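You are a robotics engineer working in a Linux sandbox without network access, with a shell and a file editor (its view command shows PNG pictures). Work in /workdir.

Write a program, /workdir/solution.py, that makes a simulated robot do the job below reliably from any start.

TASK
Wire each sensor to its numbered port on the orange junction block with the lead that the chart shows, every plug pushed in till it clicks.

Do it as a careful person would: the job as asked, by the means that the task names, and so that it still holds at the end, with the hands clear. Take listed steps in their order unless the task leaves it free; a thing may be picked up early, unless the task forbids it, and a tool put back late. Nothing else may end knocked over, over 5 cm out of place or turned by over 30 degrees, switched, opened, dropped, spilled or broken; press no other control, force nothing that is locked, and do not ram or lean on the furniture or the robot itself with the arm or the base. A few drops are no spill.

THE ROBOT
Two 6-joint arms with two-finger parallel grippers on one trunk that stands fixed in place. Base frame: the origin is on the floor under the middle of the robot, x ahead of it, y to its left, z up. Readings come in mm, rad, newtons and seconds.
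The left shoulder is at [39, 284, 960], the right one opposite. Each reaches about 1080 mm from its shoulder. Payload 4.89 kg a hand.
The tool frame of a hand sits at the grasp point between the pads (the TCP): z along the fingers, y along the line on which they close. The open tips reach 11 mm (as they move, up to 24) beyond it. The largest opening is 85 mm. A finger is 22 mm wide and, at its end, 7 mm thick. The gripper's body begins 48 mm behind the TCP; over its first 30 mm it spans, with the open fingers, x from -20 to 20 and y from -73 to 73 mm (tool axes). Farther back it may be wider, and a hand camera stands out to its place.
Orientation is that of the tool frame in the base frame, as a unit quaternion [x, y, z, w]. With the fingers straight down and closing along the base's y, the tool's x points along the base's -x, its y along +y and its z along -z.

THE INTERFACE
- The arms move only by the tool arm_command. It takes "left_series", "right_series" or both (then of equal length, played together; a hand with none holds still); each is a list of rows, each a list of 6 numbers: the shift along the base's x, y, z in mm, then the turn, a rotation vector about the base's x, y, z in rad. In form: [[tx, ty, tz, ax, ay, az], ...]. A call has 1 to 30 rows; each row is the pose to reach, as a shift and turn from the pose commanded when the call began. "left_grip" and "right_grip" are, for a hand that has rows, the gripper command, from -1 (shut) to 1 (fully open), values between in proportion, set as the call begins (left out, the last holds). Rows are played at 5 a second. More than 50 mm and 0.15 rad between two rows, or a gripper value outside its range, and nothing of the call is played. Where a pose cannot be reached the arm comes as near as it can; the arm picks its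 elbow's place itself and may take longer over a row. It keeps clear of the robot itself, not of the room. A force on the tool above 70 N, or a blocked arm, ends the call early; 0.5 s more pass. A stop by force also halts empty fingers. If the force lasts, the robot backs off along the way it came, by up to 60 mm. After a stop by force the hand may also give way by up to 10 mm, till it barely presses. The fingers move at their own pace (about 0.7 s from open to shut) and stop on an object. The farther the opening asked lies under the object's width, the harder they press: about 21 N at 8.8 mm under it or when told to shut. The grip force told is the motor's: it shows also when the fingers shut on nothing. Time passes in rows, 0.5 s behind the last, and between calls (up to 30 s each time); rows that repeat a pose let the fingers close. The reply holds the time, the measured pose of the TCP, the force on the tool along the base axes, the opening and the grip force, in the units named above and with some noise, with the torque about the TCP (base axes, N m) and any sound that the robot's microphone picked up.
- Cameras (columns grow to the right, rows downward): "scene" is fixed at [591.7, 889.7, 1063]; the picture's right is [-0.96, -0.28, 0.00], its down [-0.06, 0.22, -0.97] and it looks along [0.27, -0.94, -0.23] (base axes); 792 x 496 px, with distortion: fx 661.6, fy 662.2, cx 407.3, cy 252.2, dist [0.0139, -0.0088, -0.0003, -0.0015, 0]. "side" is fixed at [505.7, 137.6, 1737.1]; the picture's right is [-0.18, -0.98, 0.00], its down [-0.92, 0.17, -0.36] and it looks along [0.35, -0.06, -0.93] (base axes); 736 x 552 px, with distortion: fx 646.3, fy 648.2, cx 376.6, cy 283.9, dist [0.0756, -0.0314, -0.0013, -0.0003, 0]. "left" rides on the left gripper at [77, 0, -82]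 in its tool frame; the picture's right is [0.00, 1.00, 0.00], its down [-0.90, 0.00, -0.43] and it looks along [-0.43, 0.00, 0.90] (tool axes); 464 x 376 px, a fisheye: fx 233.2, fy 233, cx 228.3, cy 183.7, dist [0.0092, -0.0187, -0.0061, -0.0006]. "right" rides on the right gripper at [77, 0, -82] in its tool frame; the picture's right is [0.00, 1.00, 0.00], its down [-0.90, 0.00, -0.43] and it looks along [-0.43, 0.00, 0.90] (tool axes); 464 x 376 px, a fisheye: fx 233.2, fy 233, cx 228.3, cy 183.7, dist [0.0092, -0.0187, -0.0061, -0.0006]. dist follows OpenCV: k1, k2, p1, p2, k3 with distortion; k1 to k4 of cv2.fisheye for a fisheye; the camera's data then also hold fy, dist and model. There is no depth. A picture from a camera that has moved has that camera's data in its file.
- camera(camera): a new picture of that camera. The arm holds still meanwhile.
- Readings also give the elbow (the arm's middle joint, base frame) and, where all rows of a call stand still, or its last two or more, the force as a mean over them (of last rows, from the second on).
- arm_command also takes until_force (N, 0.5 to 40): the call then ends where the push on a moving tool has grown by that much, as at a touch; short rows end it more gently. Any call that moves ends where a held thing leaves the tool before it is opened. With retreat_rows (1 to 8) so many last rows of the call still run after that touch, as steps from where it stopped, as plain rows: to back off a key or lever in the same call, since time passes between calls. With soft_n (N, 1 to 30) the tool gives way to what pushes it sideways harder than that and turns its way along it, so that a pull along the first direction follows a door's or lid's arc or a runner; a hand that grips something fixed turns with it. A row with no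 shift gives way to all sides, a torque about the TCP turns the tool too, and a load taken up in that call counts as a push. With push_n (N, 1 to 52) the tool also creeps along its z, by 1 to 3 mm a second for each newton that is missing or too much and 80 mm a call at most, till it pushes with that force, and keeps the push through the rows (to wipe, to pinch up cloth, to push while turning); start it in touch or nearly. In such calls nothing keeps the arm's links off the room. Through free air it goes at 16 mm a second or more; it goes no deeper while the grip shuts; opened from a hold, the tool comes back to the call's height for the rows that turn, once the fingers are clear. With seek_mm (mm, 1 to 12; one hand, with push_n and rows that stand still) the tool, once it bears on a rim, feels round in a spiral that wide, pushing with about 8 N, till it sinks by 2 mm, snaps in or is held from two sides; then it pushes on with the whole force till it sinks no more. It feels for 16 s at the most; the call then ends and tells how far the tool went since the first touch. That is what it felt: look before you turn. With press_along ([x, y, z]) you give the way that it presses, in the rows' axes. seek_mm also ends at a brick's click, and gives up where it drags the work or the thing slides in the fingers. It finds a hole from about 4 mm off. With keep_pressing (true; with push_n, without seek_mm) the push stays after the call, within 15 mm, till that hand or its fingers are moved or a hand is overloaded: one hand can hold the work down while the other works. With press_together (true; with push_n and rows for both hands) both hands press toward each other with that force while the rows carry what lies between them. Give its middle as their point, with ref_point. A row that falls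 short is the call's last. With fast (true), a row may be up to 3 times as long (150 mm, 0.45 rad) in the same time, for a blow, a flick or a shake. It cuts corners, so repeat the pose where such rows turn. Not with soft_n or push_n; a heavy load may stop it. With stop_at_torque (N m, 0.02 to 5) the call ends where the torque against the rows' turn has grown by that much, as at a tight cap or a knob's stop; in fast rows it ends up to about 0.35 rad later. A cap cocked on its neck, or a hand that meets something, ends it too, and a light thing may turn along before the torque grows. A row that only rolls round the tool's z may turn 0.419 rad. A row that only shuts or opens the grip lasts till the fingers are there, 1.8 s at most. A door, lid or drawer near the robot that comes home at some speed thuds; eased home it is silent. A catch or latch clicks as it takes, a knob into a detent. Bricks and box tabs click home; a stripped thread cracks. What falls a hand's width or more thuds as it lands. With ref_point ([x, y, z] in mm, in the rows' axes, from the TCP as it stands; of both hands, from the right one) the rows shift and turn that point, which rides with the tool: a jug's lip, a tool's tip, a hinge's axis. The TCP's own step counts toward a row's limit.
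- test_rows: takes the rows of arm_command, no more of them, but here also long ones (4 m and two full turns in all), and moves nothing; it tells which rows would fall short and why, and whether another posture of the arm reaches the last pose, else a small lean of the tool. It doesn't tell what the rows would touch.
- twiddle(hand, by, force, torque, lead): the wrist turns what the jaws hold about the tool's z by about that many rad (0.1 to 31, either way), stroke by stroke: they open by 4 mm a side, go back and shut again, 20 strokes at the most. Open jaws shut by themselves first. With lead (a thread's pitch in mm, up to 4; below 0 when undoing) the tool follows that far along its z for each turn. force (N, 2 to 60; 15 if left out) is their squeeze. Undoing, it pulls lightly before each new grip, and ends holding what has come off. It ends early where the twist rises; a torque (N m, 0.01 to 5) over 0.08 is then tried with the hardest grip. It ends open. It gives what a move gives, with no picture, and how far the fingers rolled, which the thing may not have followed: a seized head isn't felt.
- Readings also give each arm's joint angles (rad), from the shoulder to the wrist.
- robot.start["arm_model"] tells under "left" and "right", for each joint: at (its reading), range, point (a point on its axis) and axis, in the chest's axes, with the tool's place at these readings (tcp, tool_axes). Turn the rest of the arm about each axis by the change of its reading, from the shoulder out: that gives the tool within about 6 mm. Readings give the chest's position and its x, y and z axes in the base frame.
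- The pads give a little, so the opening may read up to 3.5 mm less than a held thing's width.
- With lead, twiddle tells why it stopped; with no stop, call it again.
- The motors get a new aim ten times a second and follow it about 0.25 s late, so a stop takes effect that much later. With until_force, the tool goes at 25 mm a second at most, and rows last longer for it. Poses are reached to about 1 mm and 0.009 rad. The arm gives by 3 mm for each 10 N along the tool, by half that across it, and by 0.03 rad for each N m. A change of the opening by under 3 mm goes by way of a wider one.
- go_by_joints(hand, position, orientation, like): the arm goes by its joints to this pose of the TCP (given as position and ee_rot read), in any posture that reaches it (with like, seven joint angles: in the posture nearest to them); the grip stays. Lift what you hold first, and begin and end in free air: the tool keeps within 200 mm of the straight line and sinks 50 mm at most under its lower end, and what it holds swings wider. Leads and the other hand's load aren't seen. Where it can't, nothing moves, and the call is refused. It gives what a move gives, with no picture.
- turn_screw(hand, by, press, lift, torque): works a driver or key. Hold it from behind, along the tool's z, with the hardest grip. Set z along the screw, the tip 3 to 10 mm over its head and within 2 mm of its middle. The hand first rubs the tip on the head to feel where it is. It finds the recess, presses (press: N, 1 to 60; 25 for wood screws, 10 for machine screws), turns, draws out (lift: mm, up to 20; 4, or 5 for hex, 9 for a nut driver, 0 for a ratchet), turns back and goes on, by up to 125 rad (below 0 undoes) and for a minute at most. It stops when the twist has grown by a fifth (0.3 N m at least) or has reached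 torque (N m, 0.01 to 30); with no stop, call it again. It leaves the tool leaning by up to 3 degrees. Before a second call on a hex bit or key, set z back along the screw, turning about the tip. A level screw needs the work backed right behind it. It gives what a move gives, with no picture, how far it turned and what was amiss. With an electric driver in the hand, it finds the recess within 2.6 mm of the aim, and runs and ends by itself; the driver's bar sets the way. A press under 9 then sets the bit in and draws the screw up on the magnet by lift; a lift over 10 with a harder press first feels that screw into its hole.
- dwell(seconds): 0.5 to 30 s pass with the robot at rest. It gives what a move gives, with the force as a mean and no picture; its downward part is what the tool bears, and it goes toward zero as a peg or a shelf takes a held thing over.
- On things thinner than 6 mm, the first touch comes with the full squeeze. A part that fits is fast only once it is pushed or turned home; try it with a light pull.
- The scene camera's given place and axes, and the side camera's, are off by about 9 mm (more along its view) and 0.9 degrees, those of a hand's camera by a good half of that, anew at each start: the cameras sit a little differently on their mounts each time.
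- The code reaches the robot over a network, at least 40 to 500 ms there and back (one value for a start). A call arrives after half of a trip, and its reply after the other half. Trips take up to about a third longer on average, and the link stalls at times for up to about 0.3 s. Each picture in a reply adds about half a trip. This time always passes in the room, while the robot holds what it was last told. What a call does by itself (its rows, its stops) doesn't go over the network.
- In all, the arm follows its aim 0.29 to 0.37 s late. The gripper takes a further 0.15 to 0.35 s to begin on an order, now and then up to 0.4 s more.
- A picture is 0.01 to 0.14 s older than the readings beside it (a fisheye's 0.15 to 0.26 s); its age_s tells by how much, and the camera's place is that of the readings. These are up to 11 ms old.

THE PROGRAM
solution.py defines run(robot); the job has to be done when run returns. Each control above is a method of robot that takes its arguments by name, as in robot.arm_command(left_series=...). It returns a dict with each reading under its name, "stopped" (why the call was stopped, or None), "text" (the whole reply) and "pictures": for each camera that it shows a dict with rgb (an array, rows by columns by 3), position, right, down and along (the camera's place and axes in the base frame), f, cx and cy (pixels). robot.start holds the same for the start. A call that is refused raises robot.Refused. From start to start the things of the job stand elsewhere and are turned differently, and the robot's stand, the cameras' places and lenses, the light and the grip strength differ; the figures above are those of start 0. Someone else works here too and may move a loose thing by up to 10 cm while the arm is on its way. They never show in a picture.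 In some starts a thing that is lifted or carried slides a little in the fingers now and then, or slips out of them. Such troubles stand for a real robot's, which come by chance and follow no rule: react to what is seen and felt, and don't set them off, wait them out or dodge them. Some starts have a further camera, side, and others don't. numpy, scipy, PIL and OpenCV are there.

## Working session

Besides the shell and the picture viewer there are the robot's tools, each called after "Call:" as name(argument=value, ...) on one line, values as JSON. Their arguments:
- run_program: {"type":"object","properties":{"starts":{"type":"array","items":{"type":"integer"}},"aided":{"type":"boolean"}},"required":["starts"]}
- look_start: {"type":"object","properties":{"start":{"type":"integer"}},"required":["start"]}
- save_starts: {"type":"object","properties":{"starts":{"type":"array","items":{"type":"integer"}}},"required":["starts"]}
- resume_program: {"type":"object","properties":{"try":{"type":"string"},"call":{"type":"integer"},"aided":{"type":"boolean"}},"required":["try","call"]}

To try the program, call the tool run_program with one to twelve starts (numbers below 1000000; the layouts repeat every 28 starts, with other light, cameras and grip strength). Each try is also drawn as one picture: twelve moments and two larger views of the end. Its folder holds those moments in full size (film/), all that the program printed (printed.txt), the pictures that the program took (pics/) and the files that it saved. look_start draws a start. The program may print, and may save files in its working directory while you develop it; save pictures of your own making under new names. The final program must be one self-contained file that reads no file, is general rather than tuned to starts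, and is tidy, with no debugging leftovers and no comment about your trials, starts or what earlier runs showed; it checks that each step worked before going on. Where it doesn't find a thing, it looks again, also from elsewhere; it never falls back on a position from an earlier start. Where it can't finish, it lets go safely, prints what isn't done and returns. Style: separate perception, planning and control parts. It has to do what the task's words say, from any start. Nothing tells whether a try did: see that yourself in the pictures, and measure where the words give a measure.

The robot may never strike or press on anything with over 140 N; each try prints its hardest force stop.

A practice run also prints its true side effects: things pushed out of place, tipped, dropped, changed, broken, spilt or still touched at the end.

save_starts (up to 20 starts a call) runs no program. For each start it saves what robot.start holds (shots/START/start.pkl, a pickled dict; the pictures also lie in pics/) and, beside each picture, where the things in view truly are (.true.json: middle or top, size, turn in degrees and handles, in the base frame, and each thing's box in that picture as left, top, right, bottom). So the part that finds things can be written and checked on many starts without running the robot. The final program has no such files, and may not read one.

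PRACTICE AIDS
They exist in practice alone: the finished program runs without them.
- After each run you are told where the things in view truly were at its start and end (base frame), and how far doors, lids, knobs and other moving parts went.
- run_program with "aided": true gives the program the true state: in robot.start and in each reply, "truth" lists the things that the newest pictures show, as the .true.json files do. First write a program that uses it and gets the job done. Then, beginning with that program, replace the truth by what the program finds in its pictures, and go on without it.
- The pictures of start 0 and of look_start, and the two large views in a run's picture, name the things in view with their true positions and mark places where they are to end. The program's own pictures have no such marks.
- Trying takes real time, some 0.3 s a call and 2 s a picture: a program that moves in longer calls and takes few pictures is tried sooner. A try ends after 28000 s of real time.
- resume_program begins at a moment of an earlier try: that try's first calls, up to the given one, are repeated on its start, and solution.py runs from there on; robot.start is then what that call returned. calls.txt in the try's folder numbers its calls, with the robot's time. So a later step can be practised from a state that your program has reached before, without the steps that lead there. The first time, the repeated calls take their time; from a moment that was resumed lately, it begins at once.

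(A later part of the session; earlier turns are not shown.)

Call:
run_program(starts=[105,133,71,99,73,74,102,81,54,82,55,83], aided=true)

```text
start 105: the program ran to its end; ended at 2454 s after 808 calls; force stops 0; side effects: none; picture: runs/028_start105/film.png
truly, at the start (base frame, mm): yellow lead middle [956.0, 151.0, 743.0]; yellow plug middle [910.0, 13.0, 747.0], turned 169.0 degrees; yellow plug middle [955.0, 6.0, 747.0], turned 169.0 degrees; green lead middle [855.0, -435.0, 744.0]; green plug middle [821.0, -290.0, 747.0], turned -176.0 degrees; green plug middle [864.0, -295.0, 747.0], turned 115.0 degrees; black lead middle [834.0, 282.0, 743.0]; black plug middle [809.0, 139.0, 747.0], turned 177.0 degrees; black plug middle [854.0, 139.0, 747.0], turned 177.0 degrees; blue lead middle [836.0, -187.0, 743.0]; blue plug middle [833.0, -71.0, 747.0], turned -166.0 degrees; blue plug middle [876.0, -59.0, 747.0], turned -165.0 degrees; purple lead middle [912.0, -447.0, 744.0]; purple plug middle [929.0, -305.0, 747.0], turned 165.0 degrees; purple plug middle [958.0, -309.0, 747.0], turned 168.0 degrees
truly, at the end (base frame, mm): yellow lead middle [832.0, 91.0, 828.0]; yellow plug middle [750.0, 170.0, 797.0], turned -180.0 degrees; yellow plug middle [750.0, -10.0, 797.0], turned -120.0 degrees; green lead middle [771.0, -24.0, 850.0]; green plug middle [750.0, -90.0, 797.0], turned -90.0 degrees; green plug middle [751.0, 104.0, 798.0], turned -3.0 degrees; black lead middle [816.0, -108.0, 826.0]; black plug middle [750.0, 30.0, 797.0], turned 90.0 degrees; black plug middle [750.0, -245.0, 797.0], turned 174.0 degrees; blue lead middle [682.0, -278.0, 829.0]; blue plug middle [750.0, -310.0, 797.0], turned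 -1.0 degrees; blue plug middle [750.0, -170.0, 797.0], turned -45.0 degrees; purple lead middle [797.0, -219.0, 838.0]; purple plug middle [750.0, -50.0, 797.0], turned 135.0 degrees; purple plug middle [750.0, -375.0, 797.0], turned -90.0 degrees; wiring chart middle [1101.0, -26.0, 873.0], turned -92.0 degrees
Trying again: the right hand was held up.
Every sensor is wired.

start 133: the program ran to its end; ended at 2929 s after 962 calls; force stops 0; side effects: none; picture: runs/028_start133/film.png
truly, at the start (base frame, mm): yellow lead middle [956.0, 151.0, 743.0]; yellow plug middle [910.0, 13.0, 747.0], turned 169.0 degrees; yellow plug middle [955.0, 6.0, 747.0], turned 169.0 degrees; green lead middle [855.0, -435.0, 744.0]; green plug middle [821.0, -290.0, 747.0], turned -176.0 degrees; green plug middle [864.0, -295.0, 747.0], turned 115.0 degrees; black lead middle [834.0, 282.0, 743.0]; black plug middle [809.0, 139.0, 747.0], turned 177.0 degrees; black plug middle [854.0, 139.0, 747.0], turned 177.0 degrees; blue lead middle [836.0, -187.0, 743.0]; blue plug middle [833.0, -71.0, 747.0], turned -166.0 degrees; blue plug middle [876.0, -59.0, 747.0], turned -165.0 degrees; purple lead middle [912.0, -447.0, 744.0]; purple plug middle [929.0, -305.0, 747.0], turned 165.0 degrees; purple plug middle [958.0, -309.0, 747.0], turned 168.0 degrees
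truly, at the end (base frame, mm): yellow lead middle [830.0, 94.0, 825.0]; yellow plug middle [750.0, 170.0, 797.0], turned 180.0 degrees; yellow plug middle [750.0, -10.0, 797.0], turned -120.0 degrees; green lead middle [732.0, -22.0, 837.0]; green plug middle [750.0, -90.0, 797.0], turned -177.0 degrees; green plug middle [750.0, 104.0, 797.0], turned 1.0 degrees; black lead middle [819.0, -114.0, 827.0]; black plug middle [750.0, 30.0, 797.0], turned 89.0 degrees; black plug middle [750.0, -245.0, 797.0], turned 173.0 degrees; blue lead middle [681.0, -277.0, 832.0]; blue plug middle [749.0, -310.0, 797.0], turned -1.0 degrees; blue plug middle [750.0, -170.0, 797.0], turned -45.0 degrees; purple lead middle [709.0, -219.0, 845.0]; purple plug middle [749.0, -51.0, 797.0], turned -49.0 degrees; purple plug middle [750.0, -375.0, 798.0], turned 152.0 degrees; wiring chart middle [1101.0, -26.0, 873.0], turned -92.0 degrees
Every sensor is wired.

start 71: the program ran to its end; ended at 2321 s after 742 calls; force stops 0; side effects: none; picture: runs/028_start71/film.png
truly, at the start (base frame, mm): yellow lead middle [903.0, 380.0, 744.0]; yellow plug middle [915.0, 239.0, 747.0], turned -165.0 degrees; yellow plug middle [959.0, 242.0, 747.0], turned -168.0 degrees; green lead middle [892.0, -277.0, 743.0]; green plug middle [823.0, -149.0, 747.0], turned -164.0 degrees; green plug middle [867.0, -135.0, 747.0], turned 116.0 degrees; black lead middle [842.0, 389.0, 744.0]; black plug middle [819.0, 239.0, 747.0], turned 176.0 degrees; black plug middle [849.0, 256.0, 747.0], turned 173.0 degrees; blue lead middle [856.0, -56.0, 744.0]; blue plug middle [842.0, 63.0, 747.0], turned 174.0 degrees; blue plug middle [887.0, 59.0, 747.0], turned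 174.0 degrees; purple lead middle [932.0, -288.0, 745.0]; purple plug middle [923.0, -142.0, 747.0], turned -176.0 degrees; purple plug middle [976.0, -149.0, 747.0], turned 169.0 degrees
truly, at the end (base frame, mm): yellow lead middle [833.0, 244.0, 842.0]; yellow plug middle [750.0, 320.0, 797.0], turned 180.0 degrees; yellow plug middle [750.0, 140.0, 797.0], turned -128.0 degrees; green lead middle [834.0, 159.0, 848.0]; green plug middle [750.0, 60.0, 797.0], turned 36.0 degrees; green plug middle [750.0, 255.0, 797.0], turned 0.0 degrees; black lead middle [821.0, 43.0, 827.0]; black plug middle [750.0, 180.0, 797.0], turned 134.0 degrees; black plug middle [750.0, -95.0, 797.0], turned -179.0 degrees; blue lead middle [681.0, -75.0, 860.0]; blue plug middle [750.0, -160.0, 797.0], turned -1.0 degrees; blue plug middle [750.0, -20.0, 796.0], turned -1.0 degrees; purple lead middle [799.0, -74.0, 868.0]; purple plug middle [750.0, -225.0, 797.0], turned 179.0 degrees; purple plug middle [750.0, 100.0, 797.0], turned -90.0 degrees; wiring chart middle [1130.0, -30.0, 873.0], turned -98.0 degrees
Looking again: the views disagree on the ports.
Looking again: the views disagree on the ports.
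Every sensor is wired.

start 99: the program ran to its end; ended at 2863 s after 945 calls; force stops 0; side effects: none; picture: runs/028_start99/film.png
truly, at the start (base frame, mm): yellow lead middle [903.0, 380.0, 744.0]; yellow plug middle [915.0, 239.0, 747.0], turned -165.0 degrees; yellow plug middle [959.0, 242.0, 747.0], turned -168.0 degrees; green lead middle [892.0, -277.0, 743.0]; green plug middle [823.0, -149.0, 747.0], turned -164.0 degrees; green plug middle [867.0, -135.0, 747.0], turned 116.0 degrees; black lead middle [842.0, 389.0, 744.0]; black plug middle [819.0, 239.0, 747.0], turned 176.0 degrees; black plug middle [849.0, 256.0, 747.0], turned 173.0 degrees; blue lead middle [856.0, -56.0, 744.0]; blue plug middle [842.0, 63.0, 747.0], turned 174.0 degrees; blue plug middle [887.0, 59.0, 747.0], turned 174.0 degrees; purple lead middle [932.0, -288.0, 745.0]; purple plug middle [923.0, -142.0, 747.0], turned -176.0 degrees; purple plug middle [976.0, -149.0, 747.0], turned 169.0 degrees
truly, at the end (base frame, mm): yellow lead middle [833.0, 244.0, 842.0]; yellow plug middle [751.0, 320.0, 797.0], turned 180.0 degrees; yellow plug middle [750.0, 140.0, 796.0], turned -128.0 degrees; green lead middle [834.0, 161.0, 846.0]; green plug middle [751.0, 60.0, 797.0], turned 45.0 degrees; green plug middle [750.0, 255.0, 797.0], turned -1.0 degrees; black lead middle [817.0, 46.0, 829.0]; black plug middle [751.0, 180.0, 797.0], turned 132.0 degrees; black plug middle [750.0, -95.0, 797.0], turned -138.0 degrees; blue lead middle [668.0, -83.0, 848.0]; blue plug middle [750.0, -160.0, 797.0], turned -28.0 degrees; blue plug middle [750.0, -20.0, 797.0], turned 2.0 degrees; purple lead middle [795.0, -74.0, 874.0]; purple plug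 middle [749.0, -225.0, 797.0], turned 179.0 degrees; purple plug middle [750.0, 100.0, 796.0], turned -90.0 degrees; wiring chart middle [1130.0, -30.0, 873.0], turned -98.0 degrees
Trying again: the lead has slipped out of the right hand.
Every sensor is wired.

start 73: the program ran to its end; ended at 2019 s after 668 calls; force stops 0; side effects: none; picture: runs/028_start73/film.png
truly, at the start (base frame, mm): yellow lead middle [981.0, 133.0, 743.0]; yellow plug middle [965.0, -11.0, 747.0], turned -179.0 degrees; yellow plug middle [1010.0, -9.0, 747.0], turned -179.0 degrees; green lead middle [937.0, -372.0, 743.0]; green plug middle [891.0, -234.0, 747.0], turned 143.0 degrees; green plug middle [935.0, -227.0, 747.0], turned -172.0 degrees; black lead middle [924.0, 345.0, 743.0]; black plug middle [872.0, 210.0, 747.0], turned 166.0 degrees; black plug middle [916.0, 201.0, 747.0], turned 166.0 degrees; blue lead middle [879.0, -110.0, 743.0]; blue plug middle [879.0, 33.0, 747.0], turned 142.0 degrees; blue plug middle [915.0, 7.0, 747.0], turned 142.0 degrees; purple lead middle [1004.0, -285.0, 743.0]; purple plug middle [952.0, -149.0, 747.0], turned -170.0 degrees; purple plug middle [996.0, -140.0, 747.0], turned -170.0 degrees
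truly, at the end (base frame, mm): yellow lead middle [885.0, 140.0, 840.0]; yellow plug middle [800.0, 220.0, 797.0], turned -180.0 degrees; yellow plug middle [800.0, 40.0, 797.0], turned -134.0 degrees; green lead middle [882.0, 59.0, 840.0]; green plug middle [800.0, -40.0, 796.0], turned 69.0 degrees; green plug middle [800.0, 155.0, 797.0], turned -1.0 degrees; black lead middle [870.0, -50.0, 823.0]; black plug middle [800.0, 79.0, 797.0], turned 89.0 degrees; black plug middle [801.0, -194.0, 797.0], turned 174.0 degrees; blue lead middle [733.0, -224.0, 829.0]; blue plug middle [799.0, -260.0, 797.0], turned 4.0 degrees; blue plug middle [800.0, -120.0, 797.0], turned -136.0 degrees; purple lead middle [859.0, -168.0, 856.0]; purple plug middle [800.0, -325.0, 797.0], turned -1.0 degrees; purple plug middle [800.0, 0.0, 797.0], turned -45.0 degrees; wiring chart middle [1165.0, -163.0, 873.0], turned -86.0 degrees
Every sensor is wired.

start 74: the program ran to its end; ended at 2214 s after 693 calls; force stops 0; side effects: none; picture: runs/028_start74/film.png
truly, at the start (base frame, mm): yellow lead middle [1054.0, 257.0, 743.0]; yellow plug middle [976.0, 134.0, 747.0], turned 150.0 degrees; yellow plug middle [1017.0, 116.0, 747.0], turned 155.0 degrees; green lead middle [922.0, -380.0, 743.0]; green plug middle [891.0, -244.0, 747.0], turned -178.0 degrees; green plug middle [922.0, -233.0, 747.0], turned 177.0 degrees; black lead middle [972.0, 168.0, 745.0]; black plug middle [963.0, 27.0, 747.0], turned 177.0 degrees; black plug middle [1008.0, 26.0, 747.0], turned 176.0 degrees; blue lead middle [893.0, -103.0, 743.0]; blue plug middle [876.0, 42.0, 747.0], turned 166.0 degrees; blue plug middle [920.0, 34.0, 747.0], turned 167.0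 degrees; purple lead middle [917.0, -364.0, 745.0]; purple plug middle [988.0, -225.0, 747.0], turned 158.0 degrees; purple plug middle [1029.0, -287.0, 747.0], turned 147.0 degrees
truly, at the end (base frame, mm): yellow lead middle [883.0, 143.0, 838.0]; yellow plug middle [800.0, 220.0, 797.0], turned -180.0 degrees; yellow plug middle [800.0, 40.0, 797.0], turned -134.0 degrees; green lead middle [882.0, 55.0, 851.0]; green plug middle [800.0, -40.0, 797.0], turned 45.0 degrees; green plug middle [800.0, 155.0, 797.0], turned 1.0 degrees; black lead middle [865.0, -47.0, 809.0]; black plug middle [800.0, 80.0, 797.0], turned -180.0 degrees; black plug middle [800.0, -195.0, 797.0], turned 174.0 degrees; blue lead middle [720.0, -220.0, 834.0]; blue plug middle [799.0, -260.0, 797.0], turned 1.0 degrees; blue plug middle [800.0, -120.0, 797.0], turned -91.0 degrees; purple lead middle [849.0, -176.0, 868.0]; purple plug middle [800.0, -325.0, 797.0], turned -180.0 degrees; purple plug middle [799.0, 0.0, 797.0], turned -90.0 degrees; wiring chart middle [1191.0, -140.0, 873.0], turned -102.0 degrees
Trying again: the lead has slipped out of the right hand.
Every sensor is wired.

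start 102: the program ran to its end; ended at 2018 s after 663 calls; force stops 0; side effects: none; picture: runs/028_start102/film.png
truly, at the start (base frame, mm): yellow lead middle [1054.0, 256.0, 743.0]; yellow plug middle [976.0, 134.0, 747.0], turned 150.0 degrees; yellow plug middle [1017.0, 116.0, 747.0], turned 155.0 degrees; green lead middle [922.0, -381.0, 743.0]; green plug middle [891.0, -245.0, 747.0], turned -178.0 degrees; green plug middle [922.0, -233.0, 747.0], turned 177.0 degrees; black lead middle [972.0, 168.0, 745.0]; black plug middle [963.0, 26.0, 747.0], turned 177.0 degrees; black plug middle [1008.0, 25.0, 747.0], turned 176.0 degrees; blue lead middle [893.0, -104.0, 743.0]; blue plug middle [876.0, 42.0, 747.0], turned 166.0 degrees; blue plug middle [920.0, 33.0, 747.0], turned 167.0 degrees; purple lead middle [917.0, -364.0, 745.0]; purple plug middle [988.0, -225.0, 747.0], turned 158.0 degrees; purple plug middle [1029.0, -287.0, 747.0], turned 147.0 degrees
truly, at the end (base frame, mm): yellow lead middle [882.0, 138.0, 830.0]; yellow plug middle [800.0, 220.0, 797.0], turned 179.0 degrees; yellow plug middle [800.0, 40.0, 797.0], turned -134.0 degrees; green lead middle [879.0, 61.0, 838.0]; green plug middle [800.0, -40.0, 797.0], turned 90.0 degrees; green plug middle [800.0, 155.0, 797.0], turned 0.0 degrees; black lead middle [870.0, -48.0, 845.0]; black plug middle [800.0, 80.0, 797.0], turned -180.0 degrees; black plug middle [800.0, -195.0, 797.0], turned 158.0 degrees; blue lead middle [724.0, -214.0, 811.0]; blue plug middle [800.0, -260.0, 797.0], turned 2.0 degrees; blue plug middle [800.0, -120.0, 797.0], turned -43.0 degrees; purple lead middle [848.0, -176.0, 868.0]; purple plug middle [800.0, -325.0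, 797.0], turned 179.0 degrees; purple plug middle [800.0, 0.0, 797.0], turned -90.0 degrees; wiring chart middle [1190.0, -141.0, 873.0], turned -102.0 degrees
Every sensor is wired.

start 81: the program ran to its end; ended at 2756 s after 903 calls; force stops 0; side effects: none; picture: runs/028_start81/film.png
truly, at the start (base frame, mm): yellow lead middle [1020.0, 263.0, 743.0]; yellow plug middle [994.0, 126.0, 747.0], turned -179.0 degrees; yellow plug middle [1038.0, 115.0, 747.0], turned 178.0 degrees; green lead middle [877.0, -313.0, 744.0]; green plug middle [874.0, -167.0, 747.0], turned 168.0 degrees; green plug middle [909.0, -173.0, 748.0], turned -96.0 degrees; black lead middle [973.0, 398.0, 743.0]; black plug middle [907.0, 270.0, 747.0], turned 155.0 degrees; black plug middle [922.0, 266.0, 747.0], turned 153.0 degrees; blue lead middle [956.0, -100.0, 744.0]; blue plug middle [884.0, 25.0, 747.0], turned -162.0 degrees; blue plug middle [927.0, 42.0, 747.0], turned -161.0 degrees; purple lead middle [952.0, -223.0, 743.0]; purple plug middle [1018.0, -94.0, 747.0], turned 142.0 degrees; purple plug middle [1055.0, -121.0, 747.0], turned 143.0 degrees
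truly, at the end (base frame, mm): yellow lead middle [882.0, 242.0, 820.0]; yellow plug middle [800.0, 320.0, 797.0], turned -180.0 degrees; yellow plug middle [800.0, 140.0, 797.0], turned -142.0 degrees; green lead middle [881.0, 158.0, 833.0]; green plug middle [800.0, 60.0, 797.0], turned 45.0 degrees; green plug middle [800.0, 255.0, 797.0], turned 0.0 degrees; black lead middle [871.0, 38.0, 848.0]; black plug middle [800.0, 180.0, 797.0], turned 135.0 degrees; black plug middle [800.0, -95.0, 797.0], turned 165.0 degrees; blue lead middle [746.0, -138.0, 822.0]; blue plug middle [800.0, -160.0, 797.0], turned 0.0 degrees; blue plug middle [800.0, -20.0, 797.0], turned -46.0 degrees; purple lead middle [862.0, -73.0, 828.0]; purple plug middle [800.0, -225.0, 797.0], turned 15.0 degrees; purple plug middle [800.0, 99.0, 797.0], turned -1.0 degrees
Every sensor is wired.

start 54: the program ran to its end; ended at 2022 s after 614 calls; force stops 0; side effects: none; picture: runs/028_start54/film.png
truly, at the start (base frame, mm): yellow lead middle [927.0, 297.0, 755.0]; yellow plug middle [911.0, 155.0, 747.0], turned 177.0 degrees; yellow plug middle [945.0, 156.0, 747.0], turned -171.0 degrees; green lead middle [925.0, -374.0, 743.0]; green plug middle [844.0, -254.0, 747.0], turned -157.0 degrees; green plug middle [884.0, -235.0, 747.0], turned -157.0 degrees; black lead middle [900.0, 337.0, 744.0]; black plug middle [825.0, 211.0, 747.0], turned 154.0 degrees; black plug middle [861.0, 201.0, 747.0], turned 156.0 degrees; blue lead middle [892.0, -97.0, 743.0]; blue plug middle [892.0, 38.0, 747.0], turned -175.0 degrees; blue plug middle [936.0, 44.0, 747.0], turned -175.0 degrees; purple lead middle [958.0, -241.0, 743.0]; purple plug middle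 [918.0, -101.0, 747.0], turned -175.0 degrees; purple plug middle [963.0, -96.0, 747.0], turned -175.0 degrees
truly, at the end (base frame, mm): yellow lead middle [829.0, 192.0, 831.0]; yellow plug middle [750.0, 270.0, 797.0], turned -180.0 degrees; yellow plug middle [750.0, 90.0, 797.0], turned -127.0 degrees; green lead middle [833.0, 111.0, 840.0]; green plug middle [750.0, 10.0, 797.0], turned 46.0 degrees; green plug middle [750.0, 205.0, 797.0], turned 0.0 degrees; black lead middle [822.0, -8.0, 835.0]; black plug middle [750.0, 130.0, 797.0], turned 136.0 degrees; black plug middle [750.0, -145.0, 797.0], turned 173.0 degrees; blue lead middle [682.0, -179.0, 814.0]; blue plug middle [750.0, -210.0, 797.0], turned -1.0 degrees; blue plug middle [750.0, -70.0, 797.0], turned -44.0 degrees; purple lead middle [808.0, -119.0, 859.0]; purple plug middle [750.0, -275.0, 797.0], turned 0.0 degrees; purple plug middle [750.0, 50.0, 797.0], turned -45.0 degrees; wiring chart middle [1111.0, 93.0, 873.0], turned -95.0 degrees
Every sensor is wired.

start 82: the program ran to its end; ended at 1792 s after 629 calls; force stops 0; side effects: none; picture: runs/028_start82/film.png
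truly, at the start (base frame, mm): yellow lead middle [927.0, 297.0, 755.0]; yellow plug middle [911.0, 154.0, 747.0], turned 176.0 degrees; yellow plug middle [945.0, 156.0, 747.0], turned -171.0 degrees; green lead middle [925.0, -374.0, 743.0]; green plug middle [843.0, -254.0, 747.0], turned -157.0 degrees; green plug middle [884.0, -235.0, 747.0], turned -157.0 degrees; black lead middle [901.0, 336.0, 744.0]; black plug middle [825.0, 211.0, 747.0], turned 154.0 degrees; black plug middle [861.0, 200.0, 747.0], turned 156.0 degrees; blue lead middle [892.0, -97.0, 743.0]; blue plug middle [892.0, 38.0, 747.0], turned -175.0 degrees; blue plug middle [936.0, 43.0, 747.0], turned -175.0 degrees; purple lead middle [958.0, -241.0, 743.0]; purple plug middle [918.0, -102.0, 747.0], turned -175.0 degrees; purple plug middle [963.0, -96.0, 747.0], turned -175.0 degrees
truly, at the end (base frame, mm): yellow lead middle [835.0, 191.0, 843.0]; yellow plug middle [750.0, 270.0, 797.0], turned 180.0 degrees; yellow plug middle [750.0, 90.0, 797.0], turned -127.0 degrees; green lead middle [832.0, 106.0, 849.0]; green plug middle [750.0, 10.0, 797.0], turned 45.0 degrees; green plug middle [750.0, 204.0, 797.0], turned 0.0 degrees; black lead middle [817.0, 3.0, 810.0]; black plug middle [751.0, 130.0, 799.0], turned 133.0 degrees; black plug middle [750.0, -144.0, 797.0], turned -180.0 degrees; blue lead middle [826.0, -171.0, 820.0]; blue plug middle [750.0, -210.0, 797.0], turned 0.0 degrees; blue plug middle [750.0, -70.0, 797.0], turned -45.0 degrees; purple lead middle [809.0, -118.0, 857.0]; purple plug middle [750.0, -275.0, 797.0], turned 0.0 degrees; purple plug middle [750.0, 50.0, 797.0], turned -45.0 degrees; wiring chart middle [1111.0, 93.0, 873.0], turned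 -95.0 degrees
Every sensor is wired.

start 55: the program ran to its end; ended at 1927 s after 612 calls; force stops 0; side effects: none; picture: runs/028_start55/film.png
truly, at the start (base frame, mm): yellow lead middle [902.0, 148.0, 743.0]; yellow plug middle [925.0, 2.0, 747.0], turned -149.0 degrees; yellow plug middle [962.0, 27.0, 747.0], turned -148.0 degrees; green lead middle [860.0, -386.0, 744.0]; green plug middle [823.0, -247.0, 747.0], turned -175.0 degrees; green plug middle [867.0, -240.0, 748.0], turned -86.0 degrees; black lead middle [844.0, 299.0, 743.0]; black plug middle [813.0, 157.0, 747.0], turned 175.0 degrees; black plug middle [857.0, 155.0, 747.0], turned 175.0 degrees; blue lead middle [866.0, -210.0, 743.0]; blue plug middle [822.0, -72.0, 747.0], turned -173.0 degrees; blue plug middle [866.0, -65.0, 747.0], turned -173.0 degrees; purple lead middle [978.0, -288.0, 743.0]; purple plug middle [911.0, -159.0, 747.0], turned -163.0 degrees; purple plug middle [953.0, -145.0, 747.0], turned -163.0 degrees
truly, at the end (base frame, mm): yellow lead middle [835.0, 128.0, 848.0]; yellow plug middle [750.0, 220.0, 797.0], turned -180.0 degrees; yellow plug middle [749.0, 40.0, 797.0], turned -136.0 degrees; green lead middle [835.0, 63.0, 845.0]; green plug middle [751.0, -40.0, 797.0], turned 45.0 degrees; green plug middle [750.0, 155.0, 797.0], turned 0.0 degrees; black lead middle [818.0, -61.0, 836.0]; black plug middle [750.0, 80.0, 797.0], turned 90.0 degrees; black plug middle [750.0, -195.0, 797.0], turned 180.0 degrees; blue lead middle [833.0, -210.0, 819.0]; blue plug middle [750.0, -260.0, 797.0], turned 0.0 degrees; blue plug middle [750.0, -121.0, 797.0], turned -90.0 degrees; purple lead middle [809.0, -168.0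, 861.0]; purple plug middle [750.0, -325.0, 797.0], turned 0.0 degrees; purple plug middle [750.0, 0.0, 797.0], turned -45.0 degrees; wiring chart middle [1149.0, 64.0, 873.0], turned -82.0 degrees
Every sensor is wired.

start 83: the program ran to its end; ended at 2221 s after 683 calls; force stops 0; side effects: none; picture: runs/028_start83/film.png
truly, at the start (base frame, mm): yellow lead middle [902.0, 148.0, 743.0]; yellow plug middle [925.0, 2.0, 747.0], turned -149.0 degrees; yellow plug middle [962.0, 27.0, 747.0], turned -148.0 degrees; green lead middle [860.0, -386.0, 744.0]; green plug middle [823.0, -247.0, 747.0], turned -175.0 degrees; green plug middle [867.0, -240.0, 748.0], turned -86.0 degrees; black lead middle [844.0, 299.0, 743.0]; black plug middle [813.0, 157.0, 747.0], turned 175.0 degrees; black plug middle [857.0, 155.0, 747.0], turned 175.0 degrees; blue lead middle [866.0, -210.0, 743.0]; blue plug middle [822.0, -72.0, 747.0], turned -173.0 degrees; blue plug middle [866.0, -65.0, 747.0], turned -173.0 degrees; purple lead middle [978.0, -288.0, 743.0]; purple plug middle [911.0, -159.0, 747.0], turned -163.0 degrees; purple plug middle [953.0, -145.0, 747.0], turned -163.0 degrees
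truly, at the end (base frame, mm): yellow lead middle [836.0, 128.0, 844.0]; yellow plug middle [750.0, 220.0, 797.0], turned 179.0 degrees; yellow plug middle [750.0, 40.0, 797.0], turned -138.0 degrees; green lead middle [832.0, 57.0, 856.0]; green plug middle [750.0, -40.0, 797.0], turned 46.0 degrees; green plug middle [750.0, 155.0, 797.0], turned 0.0 degrees; black lead middle [820.0, -60.0, 834.0]; black plug middle [750.0, 80.0, 797.0], turned 90.0 degrees; black plug middle [750.0, -195.0, 797.0], turned -179.0 degrees; blue lead middle [833.0, -209.0, 822.0]; blue plug middle [750.0, -260.0, 797.0], turned 1.0 degrees; blue plug middle [750.0, -120.0, 797.0], turned -90.0 degrees; purple lead middle [812.0, -169.0, 850.0]; purple plug middle [751.0, -325.0, 797.0], turned 0.0 degrees; purple plug middle [749.0, 0.0, 797.0], turned -38.0 degrees; wiring chart middle [1149.0, 64.0, 873.0], turned -82.0 degrees
Every sensor is wired.
```

```bash
cd /workdir && ls && ls runs 2>/dev/null | tail -30; wc -l src/*; cat dev/build.sh
```

```text
dev
pics
runs
shots
solution.py
src
start0
tmp
025_start21
025_start22
025_start23
025_start24
025_start25
026_start26
026_start27
026_start43
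026_start45
026_start46
026_start49
026_start50
026_start51
026_start53
026_start68
026_start69
026_start77
027_start77
028_start102
028_start105
028_start133
028_start54
028_start55
028_start71
028_start73
028_start74
028_start81
028_start82
028_start83
028_start99
   157 src/00_head.py
   141 src/10_view.py
   196 src/12_panel.py
    91 src/14_chart.py
   369 src/16_plug.py
    93 src/30_kin.py
   601 src/32_plan.py
   101 src/50_arm.py
   397 src/52_job.py
  2146 total
#!/bin/sh
# dev build (with logging) or, with "final", the clean one
cd /workdir
if [ "$1" = final ]; then cat src/*.py | grep -v '# DEV$' > solution.py; else cat src/*.py dev/debug.py $1 > solution.py; fi
python3 -c "import solution"
```

```bash
cd /workdir && cat src/00_head.py src/10_view.py src/12_panel.py
```

```text
"""Wire each sensor to the port that the chart gives it.

Perception  calibrates the hand cameras on the sockets, reads the chart, finds plugs and cables.
Planning    chooses the next plug, a grip for it and the poses that take it to its socket.
Control     moves the arms and checks every step.

Lengths are in mm and angles in rad, in the base frame unless a name says otherwise.
"""
from collections import defaultdict
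from dataclasses import dataclass, field
from functools import lru_cache, partial
from itertools import permutations, product

import cv2
import numpy as np
from scipy import ndimage
from scipy.optimize import least_squares, linear_sum_assignment
from scipy.spatial import cKDTree
from scipy.spatial.transform import Rotation

SIDES = ("left", "right")
OUTWARD = {"left": 1.0, "right": -1.0}
AHEAD, LEFTWARD, UP = np.eye(3)

# A plug, measured back from its tip: black pin, metal nut, coloured body, strain relief.
PIN_END, NUT_END, BODY_END, PLUG_LENGTH = 10.0, 24.0, 44.5, 55.0
PIN_RADIUS, PLUG_RADIUS, CABLE_RADIUS = 4.0, 7.0, 2.5
CABLE_LENGTH = 480.0

# The junction block and the sensors.
BLOCK_LENGTH = 250.0
SOCKET_HEIGHT = 40.0
LABEL_TO_PORT = 23.0

# The room that the chart takes up, from the middle of its number fields.
CHART_MIDDLE, CHART_HALF_SIZE = np.array([-165.0, 25.0, -40.0]), np.array([220.0, 160.0, 40.0])

# The hand, in its tool frame.
CAMERA_PLACE, CAMERA_BODY, PALM = np.array([[77.0, 0.0, -82.0], [83.0, 0.0, -94.0], [0.0, 0.0, -90.0]])
FINGER_TIP, PAD_HALF_WIDTH, FULL_OPENING = 23.5, 11.0, 85.0

# How the work is done.
GRIP_SPOT = 33.0
RELEASE_OPENING = 24.0
SLACK_SHARE = 0.8
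FREE_HEIGHT = 315.0
MOST_STEPS = 50


class Trouble(Exception):
    """A step did not work."""


class Slip(Trouble):
    """A lead has slipped out of the fingers."""


def unit(v):
    v = np.asarray(v, float)
    return v / (np.linalg.norm(v, axis=-1, keepdims=True) + 1e-12)


def level(v):
    """The horizontal part of a vector."""
    return np.asarray(v, float) * [1.0, 1.0, 0.0]


def turn(rotation_vector):
    return Rotation.from_rotvec(rotation_vector).as_matrix()


def turn_between(start_axes, end_axes):
    return Rotation.from_matrix(end_axes @ start_axes.T).as_rotvec()


def angle_between(a, b):
    return float(np.arccos(np.clip(unit(a) @ unit(b), -1.0, 1.0)))


def frame(z, x_hint):
    """Axes (as columns) with the given z, and with x as near to the hint as can be."""
    z = unit(z)
    x = unit(x_hint - z * (x_hint @ z))
    return np.column_stack([x, np.cross(z, x), z])


def joined(clouds):
    return np.vstack([np.empty((0, 3)), *(np.reshape(cloud, (-1, 3)) for cloud in clouds)])


def ramp(value, zero_at, one_at):
    return np.clip((value - zero_at) / (one_at - zero_at), 0.0, 1.0)


@dataclass
class Pose:
    place: np.ndarray
    axes: np.ndarray

    def shifted(self, by):
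        return Pose(self.place + by, self.axes)

    def turned(self, rotation_vector, pivot):
        rotation = turn(rotation_vector)
        return Pose(pivot + rotation @ (self.place - pivot), rotation @ self.axes)

    def to_base(self, points):
        return points @ self.axes.T + self.place

    def from_base(self, points):
        return (points - self.place) @ self.axes


@dataclass
class Box:
    pose: Pose
    half: np.ndarray

    def corners(self, margin=0.0):
        return self.pose.to_base(np.array(list(product((-1, 1), repeat=3))) * (self.half + margin))

    def distance(self, points):
        """Distance of points from the box, below zero inside."""
        beyond = np.moveaxis(np.abs(self.pose.from_base(points)) - self.half, -1, 0).copy()
        return np.linalg.norm(np.maximum(beyond, 0.0), axis=0) + np.minimum(beyond.max(axis=0), 0.0)


@lru_cache(maxsize=None)
def hand_boxes(opening):
    """The hand's shape in its tool frame. The first two boxes are the fingertips."""
    def box(centre, half, rotation=(0.0, 0.0, 0.0)):
        return Box(Pose(np.array(centre, float), turn(rotation)), np.array(half, float))

    inner = opening / 2
    tip = FINGER_TIP - (inner - 7.0) ** 2 / 100
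    swing = np.arcsin((inner - 7.0) / 57)
    boxes = [box((0, s * (inner + 3.7), tip - 19), (PAD_HALF_WIDTH, 3.7, 19)) for s in (-1, 1)]
    for s in (-1, 1):
        boxes += [box((0, s * (inner + 16), tip - 44), (14, 16, 7)),
                  box((0, s * (inner / 2 + 9), tip / 2 - 66), (19, 6, 28), (-s * swing, 0, 0)),
                  box((0, s * (0.58 * inner + 40), 0.4 * tip - 0.4 * inner - 47), (14, 7, 32),
                      (s * (0.66 - 0.017 * inner), 0, 0))]
    return boxes + [box((0, 0, -71), (13, 40, 23)),
                    box((0, 0, -186), (30, 38, 96)),
                    box((0, 0, -186), (38, 30, 96)),
                    box((-43, 0, -94), (13, 18, 18)),
                    box(CAMERA_BODY, (15, 15, 13), (0, -0.445, 0)),
                    box((54, 0, -109), (19, 6, 5), (0, -0.445, 0))]


@lru_cache(maxsize=None)
def hand_points(opening):
    """Points all over the hand, in its tool frame."""
    steps = np.array(list(product((-1, 1), (-1, 1), (-1, 0, 1))))
    return joined(box.pose.to_base(steps * box.half) for box in hand_boxes(opening))


# ======================================================================================
# Perception
# ======================================================================================

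# Middle and half width of each colour's hue, in degrees.
HUES = {"red": (0, 11), "orange": (23, 13), "yellow": (52, 15), "green": (130, 45),
        "blue": (218, 26), "purple": (280, 34)}


def hue_and_saturation(rgb):
    hsv = cv2.cvtColor(np.asarray(rgb, np.float32).reshape(-1, 1, 3), cv2.COLOR_RGB2HSV)
    return hsv[:, 0, 0].reshape(np.shape(rgb)[:-1]), hsv[:, 0, 1].reshape(np.shape(rgb)[:-1])


def hue_distance(hue, colour):
    middle, half_width = HUES[colour]
    return np.abs((hue - middle + 180) % 360 - 180) / half_width


def colour_name(rgb):
    """The name of one colour, given relative to white."""
    hue, saturation = hue_and_saturation(rgb)
    if saturation > 0.35 and np.ptp(rgb) > 0.13:
        return min(HUES, key=lambda colour: hue_distance(hue, colour))
    return "black" if max(rgb) < 0.4 else "grey"


class View:
    """A picture of a hand camera. `mount` is that camera's offset from its given place and axes."""

    def __init__(self, picture, mount, hands):
        self.mount = mount
        left, _, right = np.linalg.svd(np.column_stack([picture[k] for k in ("right", "down", "along")]))
        self.given = Pose(np.array(picture["position"], float), left @ right)
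        self.focal = np.array([picture["f"], picture["fy"]])
        self.middle = np.array([picture["cx"], picture["cy"]])
        self.distortion = np.append(np.array(picture["dist"])[3::-1], 1.0)
        self.clear = self._clear_mask(picture["rgb"].shape[:2], hands)
        self.rgb = self._balanced(np.asarray(picture["rgb"], np.float32))
        self._maps = {}

    @property
    def pose(self):
        return Pose(self.given.to_base(self.mount[:3]), self.given.axes @ turn(self.mount[3:]))

    def project(self, points):
        local = self.pose.from_base(points)
        off_axis = np.hypot(local[..., 0], local[..., 1]) + 1e-9
        angle = np.minimum(np.arctan2(off_axis, local[..., 2]), 1.35)
        radius = angle * np.polyval(self.distortion, angle * angle)
        return local[..., :2] * (radius / off_axis)[..., None] * self.focal + self.middle

    def rays(self, pixels):
        flat = (np.asarray(pixels, float) - self.middle) / self.focal
        radius = angle = np.linalg.norm(flat, axis=-1, keepdims=True) + 1e-9
        for _ in range(8):
            angle = radius / np.polyval(self.distortion, angle * angle)
        return np.concatenate([flat * np.sin(angle) / radius, np.cos(angle)], axis=-1) @ self.pose.axes.T

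    def at_height(self, pixels, height):
        rays, place = self.rays(pixels), self.pose.place
        return place + rays * ((height - place[2]) / np.minimum(rays[..., 2], -0.05))[..., None]

    def sample(self, image, points):
        """The image's values where the points appear; zero outside the picture."""
        pixels = self.project(points).astype(np.float32)
        grid = pixels.reshape(-1, pixels.shape[-2] if pixels.ndim > 1 else 1, 2)
        return cv2.remap(image, grid, None, cv2.INTER_LINEAR).reshape(pixels.shape[:-1] + image.shape[2:])

    def shows(self, points):
        return self.sample(self.clear, points) > 0.5

    def colour_map(self, colour):
        """How much each pixel has of a colour, from 0 to 1."""
        if colour not in self._maps:
            value, chroma = self.rgb.max(axis=2), np.ptp(self.rgb, axis=2)
            strength = chroma / (value + 0.3)
            if colour in HUES:
                strength *= ramp(hue_distance(hue_and_saturation(self.rgb)[0], colour), 1.25, 0.8)
                amount = ramp(strength / np.maximum(cv2.dilate(strength, np.ones((9, 9))), 0.33), 0.2, 0.75)
            else:
                around = cv2.blur(cv2.dilate(np.minimum(value, 1.0), np.ones((31, 31))), (31, 31))
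                amount = ramp(value / (around + 0.05), 0.56, 0.2) * ramp(strength, 0.26, 0.13)
            self._maps[colour] = amount.astype(np.float32)
        return self._maps[colour]

    def blank(self, mask, points):
        """Set a mask to zero within the outline of some points."""
        cv2.fillConvexPoly(mask, cv2.convexHull(np.rint(self.project(points)).astype(np.int32)), 0)

    def blobs(self, colour, smallest):
        """The pixels of each patch of a colour."""
        mask = self.colour_map(colour) * self.clear > 0.6
        labels, count = ndimage.label(ndimage.binary_closing(mask, np.ones((1, 9))))
        sizes = np.bincount(labels.ravel())
        return [np.argwhere(labels == i)[:, ::-1] for i in range(1, count + 1) if sizes[i] >= smallest]

    def _clear_mask(self, shape, hands):
        """One where the picture shows the room, zero on the hands and outside the lens's circle."""
        rows, columns = np.indices(shape)
        radius = np.hypot(columns - self.middle[0], rows - self.middle[1]) / self.focal[0]
        mask = (radius < 1.06).astype(np.float32)
        for pose, opening in hands:
            for box in hand_boxes(opening):
                corners = pose.to_base(box.corners())
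                outline = (corners[:, None] + corners[None]).reshape(-1, 3) / 2
                outline = outline[unit(self.pose.from_base(outline))[:, 2] > 0.25]
                if len(outline) > 2 and box.distance(pose.from_base(self.given.place)) > 25:
                    self.blank(mask, outline)
        return cv2.erode(mask, np.ones((5, 5)))

    def _balanced(self, rgb):
        """Colours relative to the pale table and floor that fill most of each picture."""
        pixels = rgb[self.clear > 0]
        value = pixels.max(axis=1)
        pale = (value > np.percentile(value, 40)) & (np.ptp(pixels, axis=1) < 0.3 * value)
        return rgb / (np.median(pixels[pale] if pale.any() else pixels, axis=0) + 1e-3)


def triangulate(sightings):
    """The point nearest to the rays of (view, pixel) pairs."""
    matrix, vector = np.zeros((3, 3)), np.zeros(3)
    for view, pixel in sightings:
        ray = view.rays(pixel)
        across = np.eye(3) - np.outer(ray, ray)
        matrix += across
        vector += across @ view.pose.place
    return np.linalg.lstsq(matrix, vector, rcond=None)[0]


def plane_grid(pose, xs, ys):
    """Points of a pose's x-y plane, as rows along x."""
    return pose.place + np.outer(xs, pose.axes[:, 0]) + np.outer(ys, pose.axes[:, 1])[:, None]


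def peaks(score, spacing, lowest):
    """Rows and columns of a score's local maxima, the best first."""
    found = np.argwhere((score == ndimage.maximum_filter(score, spacing)) & (score > lowest))
    return found[np.argsort(-score[tuple(found.T)])]


# ---- The junction block and the sensors ----------------------------------------------
# The block's frame lies on its top: x runs along the ports to the reader's right, y away from the reader.

def find_block(views):
    """The rough pose of the long orange block, from two views or more."""
    sightings, directions = [], []
    for view in views:
        bars = []
        for pixels in view.blobs("orange", 300):
            flat = view.at_height(pixels, view.pose.place[2] - 300)
            middle, (width, height), degrees = cv2.minAreaRect(flat[:, :2].astype(np.float32))
            if 2.2 < max(width, height) / (min(width, height) + 1) < 7:
                heading = np.radians(degrees if width > height else degrees + 90)
                bars.append((len(pixels), view.project(np.append(middle, flat[0, 2])), turn(heading * UP) @ AHEAD))
        if bars:
            _, pixel, direction = max(bars, key=lambda bar: bar[0])
            sightings.append((view, pixel))
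            directions.append(direction * -np.sign(direction[1]))
    if len(sightings) < 2:
        raise Trouble("the junction block is not in view")
    middle = triangulate(sightings)
    if max(np.linalg.norm(view.project(middle) - pixel) for view, pixel in sightings) > 15:
        raise Trouble("the views disagree on the junction block")
    return Pose(middle + UP * SOCKET_HEIGHT / 4, frame(UP, np.mean(directions, axis=0)))


def find_ports(views, block):
    """Rough places of the block's ports, from the white labels in front of them."""
    grid, rows = plane_grid(block, np.arange(-170.0, 171), np.arange(-70.0, 71)), []
    for view in views:
        orange = view.sample(view.colour_map("orange"), grid) > 0.5
        holes = ndimage.binary_fill_holes(orange) & ~orange
        patches, count = ndimage.label(ndimage.binary_opening(holes, np.ones((14, 14))))
        value = view.sample(view.rgb.min(axis=2), grid)
        labels = [grid[patches == i].mean(axis=0) for i in range(1, count + 1)
                  if (patches == i).sum() < 600 and np.median(value[patches == i]) > 0.45]
        labels.sort(key=lambda label: label @ block.axes[:, 0])
        rows.append([view.project(label + LABEL_TO_PORT * block.axes[:, 1]) for label in labels])
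    count = max(map(len, rows))
    whole = [(view, row) for view, row in zip(views, rows) if len(row) == count]
    if count < 2 or len(whole) < 2:
        raise Trouble("the block's ports are not in view")
    ports = np.array([triangulate([(view, row[i]) for view, row in whole]) for i in range(count)])
    if np.ptp(ports[:, 2]) > 15 or abs(ports[:, 2].mean() - block.place[2]) > 30:
        raise Trouble("the views disagree on the ports")
    return ports


def ring_points(radii, count):
    angles = np.arange(count) * 2 * np.pi / count
    return np.asarray(radii)[:, None, None] * np.stack([np.cos(angles), np.sin(angles), 0 * angles], axis=-1)


def socket_pixel(view, place, search):
    """The pixel of the round socket near a place, or None if the view does not show it well."""
    sight = place - view.pose.place
    if angle_between(sight, -UP) > 0.95 or not view.shows(place):
        return None
    rings = ring_points(np.arange(2.0, 8.1, 0.75), 20)
    for step, steps in ((1.0, search), (0.3, 3), (0.08, 3)):
        offsets = np.arange(-steps, steps + 1) * step
        centres = plane_grid(Pose(place, np.eye(3)), offsets, offsets).reshape(-1, 3)
        colours = np.minimum(view.sample(view.rgb, centres[:, None, None] + rings), 0.9)
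        unround = (colours.var(axis=2).mean(axis=(1, 2)) + 0.002) / (colours.var(axis=(1, 2)).mean(axis=1) + 0.002)
        place = centres[np.argmin(unround)]
    return view.project(place) if unround.min() < 0.3 and view.shows(place + 1.3 * rings).all() else None


def is_capped(views, port):
    """A black cap covers about three times the area of an open port's hole."""
    span = np.arange(-15.0, 16)
    grid = plane_grid(Pose(port, np.eye(3)), span, span)
    areas = [view.sample(view.colour_map("black"), grid).sum() for view in views if view.shows(grid).all()]
    return len(areas) > 0 and np.median(areas) > 80


def find_sensors(views, block):
    """Rough places of the sockets that stand in line with the ports, beyond the block's ends."""
    xs, ys = np.arange(-420.0, 421), np.arange(-25.0, 26)
    grid, scores = plane_grid(block, xs, ys), []
    for view in views:
        value = cv2.GaussianBlur(view.sample(view.rgb.max(axis=2), grid), (0, 0), 1.0)
        ring = np.min([ndimage.shift(value, offset[:2], order=1) for offset in ring_points([7.0], 8)[0]], axis=0)
        usable = ndimage.binary_erosion(view.shows(grid) & (unit(view.pose.place - grid)[..., 2] > 0.6), iterations=8)
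        scores.append(np.ma.array((ring - value) / (ring + value + 0.1), mask=~usable))
    scores = np.ma.stack(scores)
    score = np.ma.median(scores, axis=0).filled(0.0) * (scores.count(axis=0) > 1) * (np.abs(xs) > BLOCK_LENGTH / 2)
    return [grid[row, column] for row, column in peaks(score, 41, 0.36)]


def calibrate(views, mounts, places, search):
    """Fit the cameras' mounts (in place) and the sockets' places to all the views of those sockets."""
    seen = [(view, i, socket_pixel(view, place, search)) for view in views for i, place in enumerate(places)]
    seen = [(view, i, pixel) for view, i, pixel in seen if pixel is not None]
    if np.bincount([i for _, i, _ in seen], minlength=len(places)).min() < 2:
        raise Trouble("a socket is not seen from two places")
    groups = [(view, [i for v, i, _ in seen if v is view], np.array([p for v, _, p in seen if v is view]))
              for view in views]
    mount_spread = np.tile([3.5, 3.5, 3.5, 0.006, 0.006, 0.006], len(mounts))

    def misses(values):
        for mount, part in zip(mounts, values[:len(mount_spread)].reshape(-1, 6)):
            mount[:] = part
        points = values[len(mount_spread):].reshape(-1, 3)
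        pixels = [(view.project(points[index]) - found).ravel() / 0.2 for view, index, found in groups if index]
        return np.concatenate(pixels + [values[:len(mount_spread)] / mount_spread])

    fit = least_squares(misses, np.concatenate([*mounts, np.ravel(places)]), loss="soft_l1", f_scale=1.5, x_scale="jac")
    if np.median(np.abs(misses(fit.x))) > 2.5:
        raise Trouble("the views disagree on the sockets")
    DEBUG("calib", len(seen), np.median(np.abs(fit.fun)) * .2, np.abs(fit.fun).max() * .2)  # DEV
    return fit.x[len(mount_spread):].reshape(-1, 3)


def row_pose(ports):
    return Pose(np.mean(ports, axis=0), frame(UP, ports[-1] - ports[0]))


def best_views(views, points, count):
    """The views that show all the points, the nearest and steepest first."""
    def coarseness(view):
        sight = view.pose.place - joined([points]).mean(axis=0)
        return sight @ sight / sight[2]

    showing = [view for view in views if view.shows(points).all()]
    if not showing:
        raise Trouble("a part of the panel is not in view")
    return sorted(showing, key=coarseness)[:count]


def glyph(ink):
    """The biggest mark of an ink picture, centred and scaled so that two marks can be correlated."""
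    labels, count = ndimage.label(ink > 0.5 * ink.max())
    if count == 0:
        raise Trouble("a number cannot be read")
    ink = ink * ndimage.binary_dilation(labels == np.argmax(np.bincount(labels.ravel())[1:]) + 1, iterations=4)
    indices = np.indices(ink.shape)
    middle = (indices * ink).sum(axis=(1, 2)) / ink.sum()
    spread = np.sqrt(((indices - middle[:, None, None]) ** 2 * ink).sum(axis=(1, 2)) / ink.sum())
    places = middle[:, None, None] + np.mgrid[-2.2:2.2:28j, -2.4:2.4:20j] * spread[:, None, None]
    mark = ndimage.gaussian_filter(ndimage.map_coordinates(ink, places, order=1), 0.8)
    return unit((mark - ndimage.gaussian_filter(mark, 4.0)).ravel())


def port_number(views, port, block):
    """The glyph on the label in front of a port."""
    span = np.arange(-8.0, 8.01, 0.25)
    grid = plane_grid(Pose(port, block.axes), span, -span - LABEL_TO_PORT)
    value = np.mean([view.sample(view.rgb[..., 0], grid) for view in best_views(views, grid, 2)], axis=0)
    return glyph(ramp(value, 0.85 * np.percentile(value, 75), value.min()))


def sensor_colour(views, socket, block):
    """The colour of the housing round a sensor's socket."""
    grid = plane_grid(Pose(socket, block.axes), [-10.0, -8.0, 8.0, 10.0], np.arange(-20.0, -8.0))
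    return colour_name(np.median([view.sample(view.rgb, grid) for view in best_views(views, grid, 5)], axis=(0, 1, 2)))


@dataclass
class Panel:
    block: Pose
    ports: np.ndarray
    numbers: list
    sensors: dict
    caps: np.ndarray

    @property
    def table_height(self):
        return self.block.place[2] - SOCKET_HEIGHT

    @property
    def rightward(self):
        return self.block.axes[:, 0]

    @property
    def away(self):
        return self.block.axes[:, 1]

    @property
    def sockets(self):
        return np.vstack([self.ports, *self.sensors.values()])


def measure_panel(views, mounts, rough_ports):
    """Measure every socket, and calibrate the cameras on them."""
    capped = np.array([is_capped(views, port) for port in rough_ports])
    ports = calibrate(views, mounts, rough_ports[~capped], search=13)
    ports = calibrate(views, mounts, ports, search=6)
    sockets = calibrate(views, mounts, [*ports, *find_sensors(views, row_pose(ports))], search=3)
    ports, sensors = sockets[:len(ports)], sockets[len(ports):]
    caps = rough_ports[capped] + np.mean(ports - rough_ports[~capped], axis=0)
    block = Pose(np.mean([*ports, *caps], axis=0), row_pose(ports).axes)
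    return Panel(block, ports, [port_number(views, port, block) for port in ports],
                 {sensor_colour(views, socket, block): socket for socket in sensors}, caps)
```

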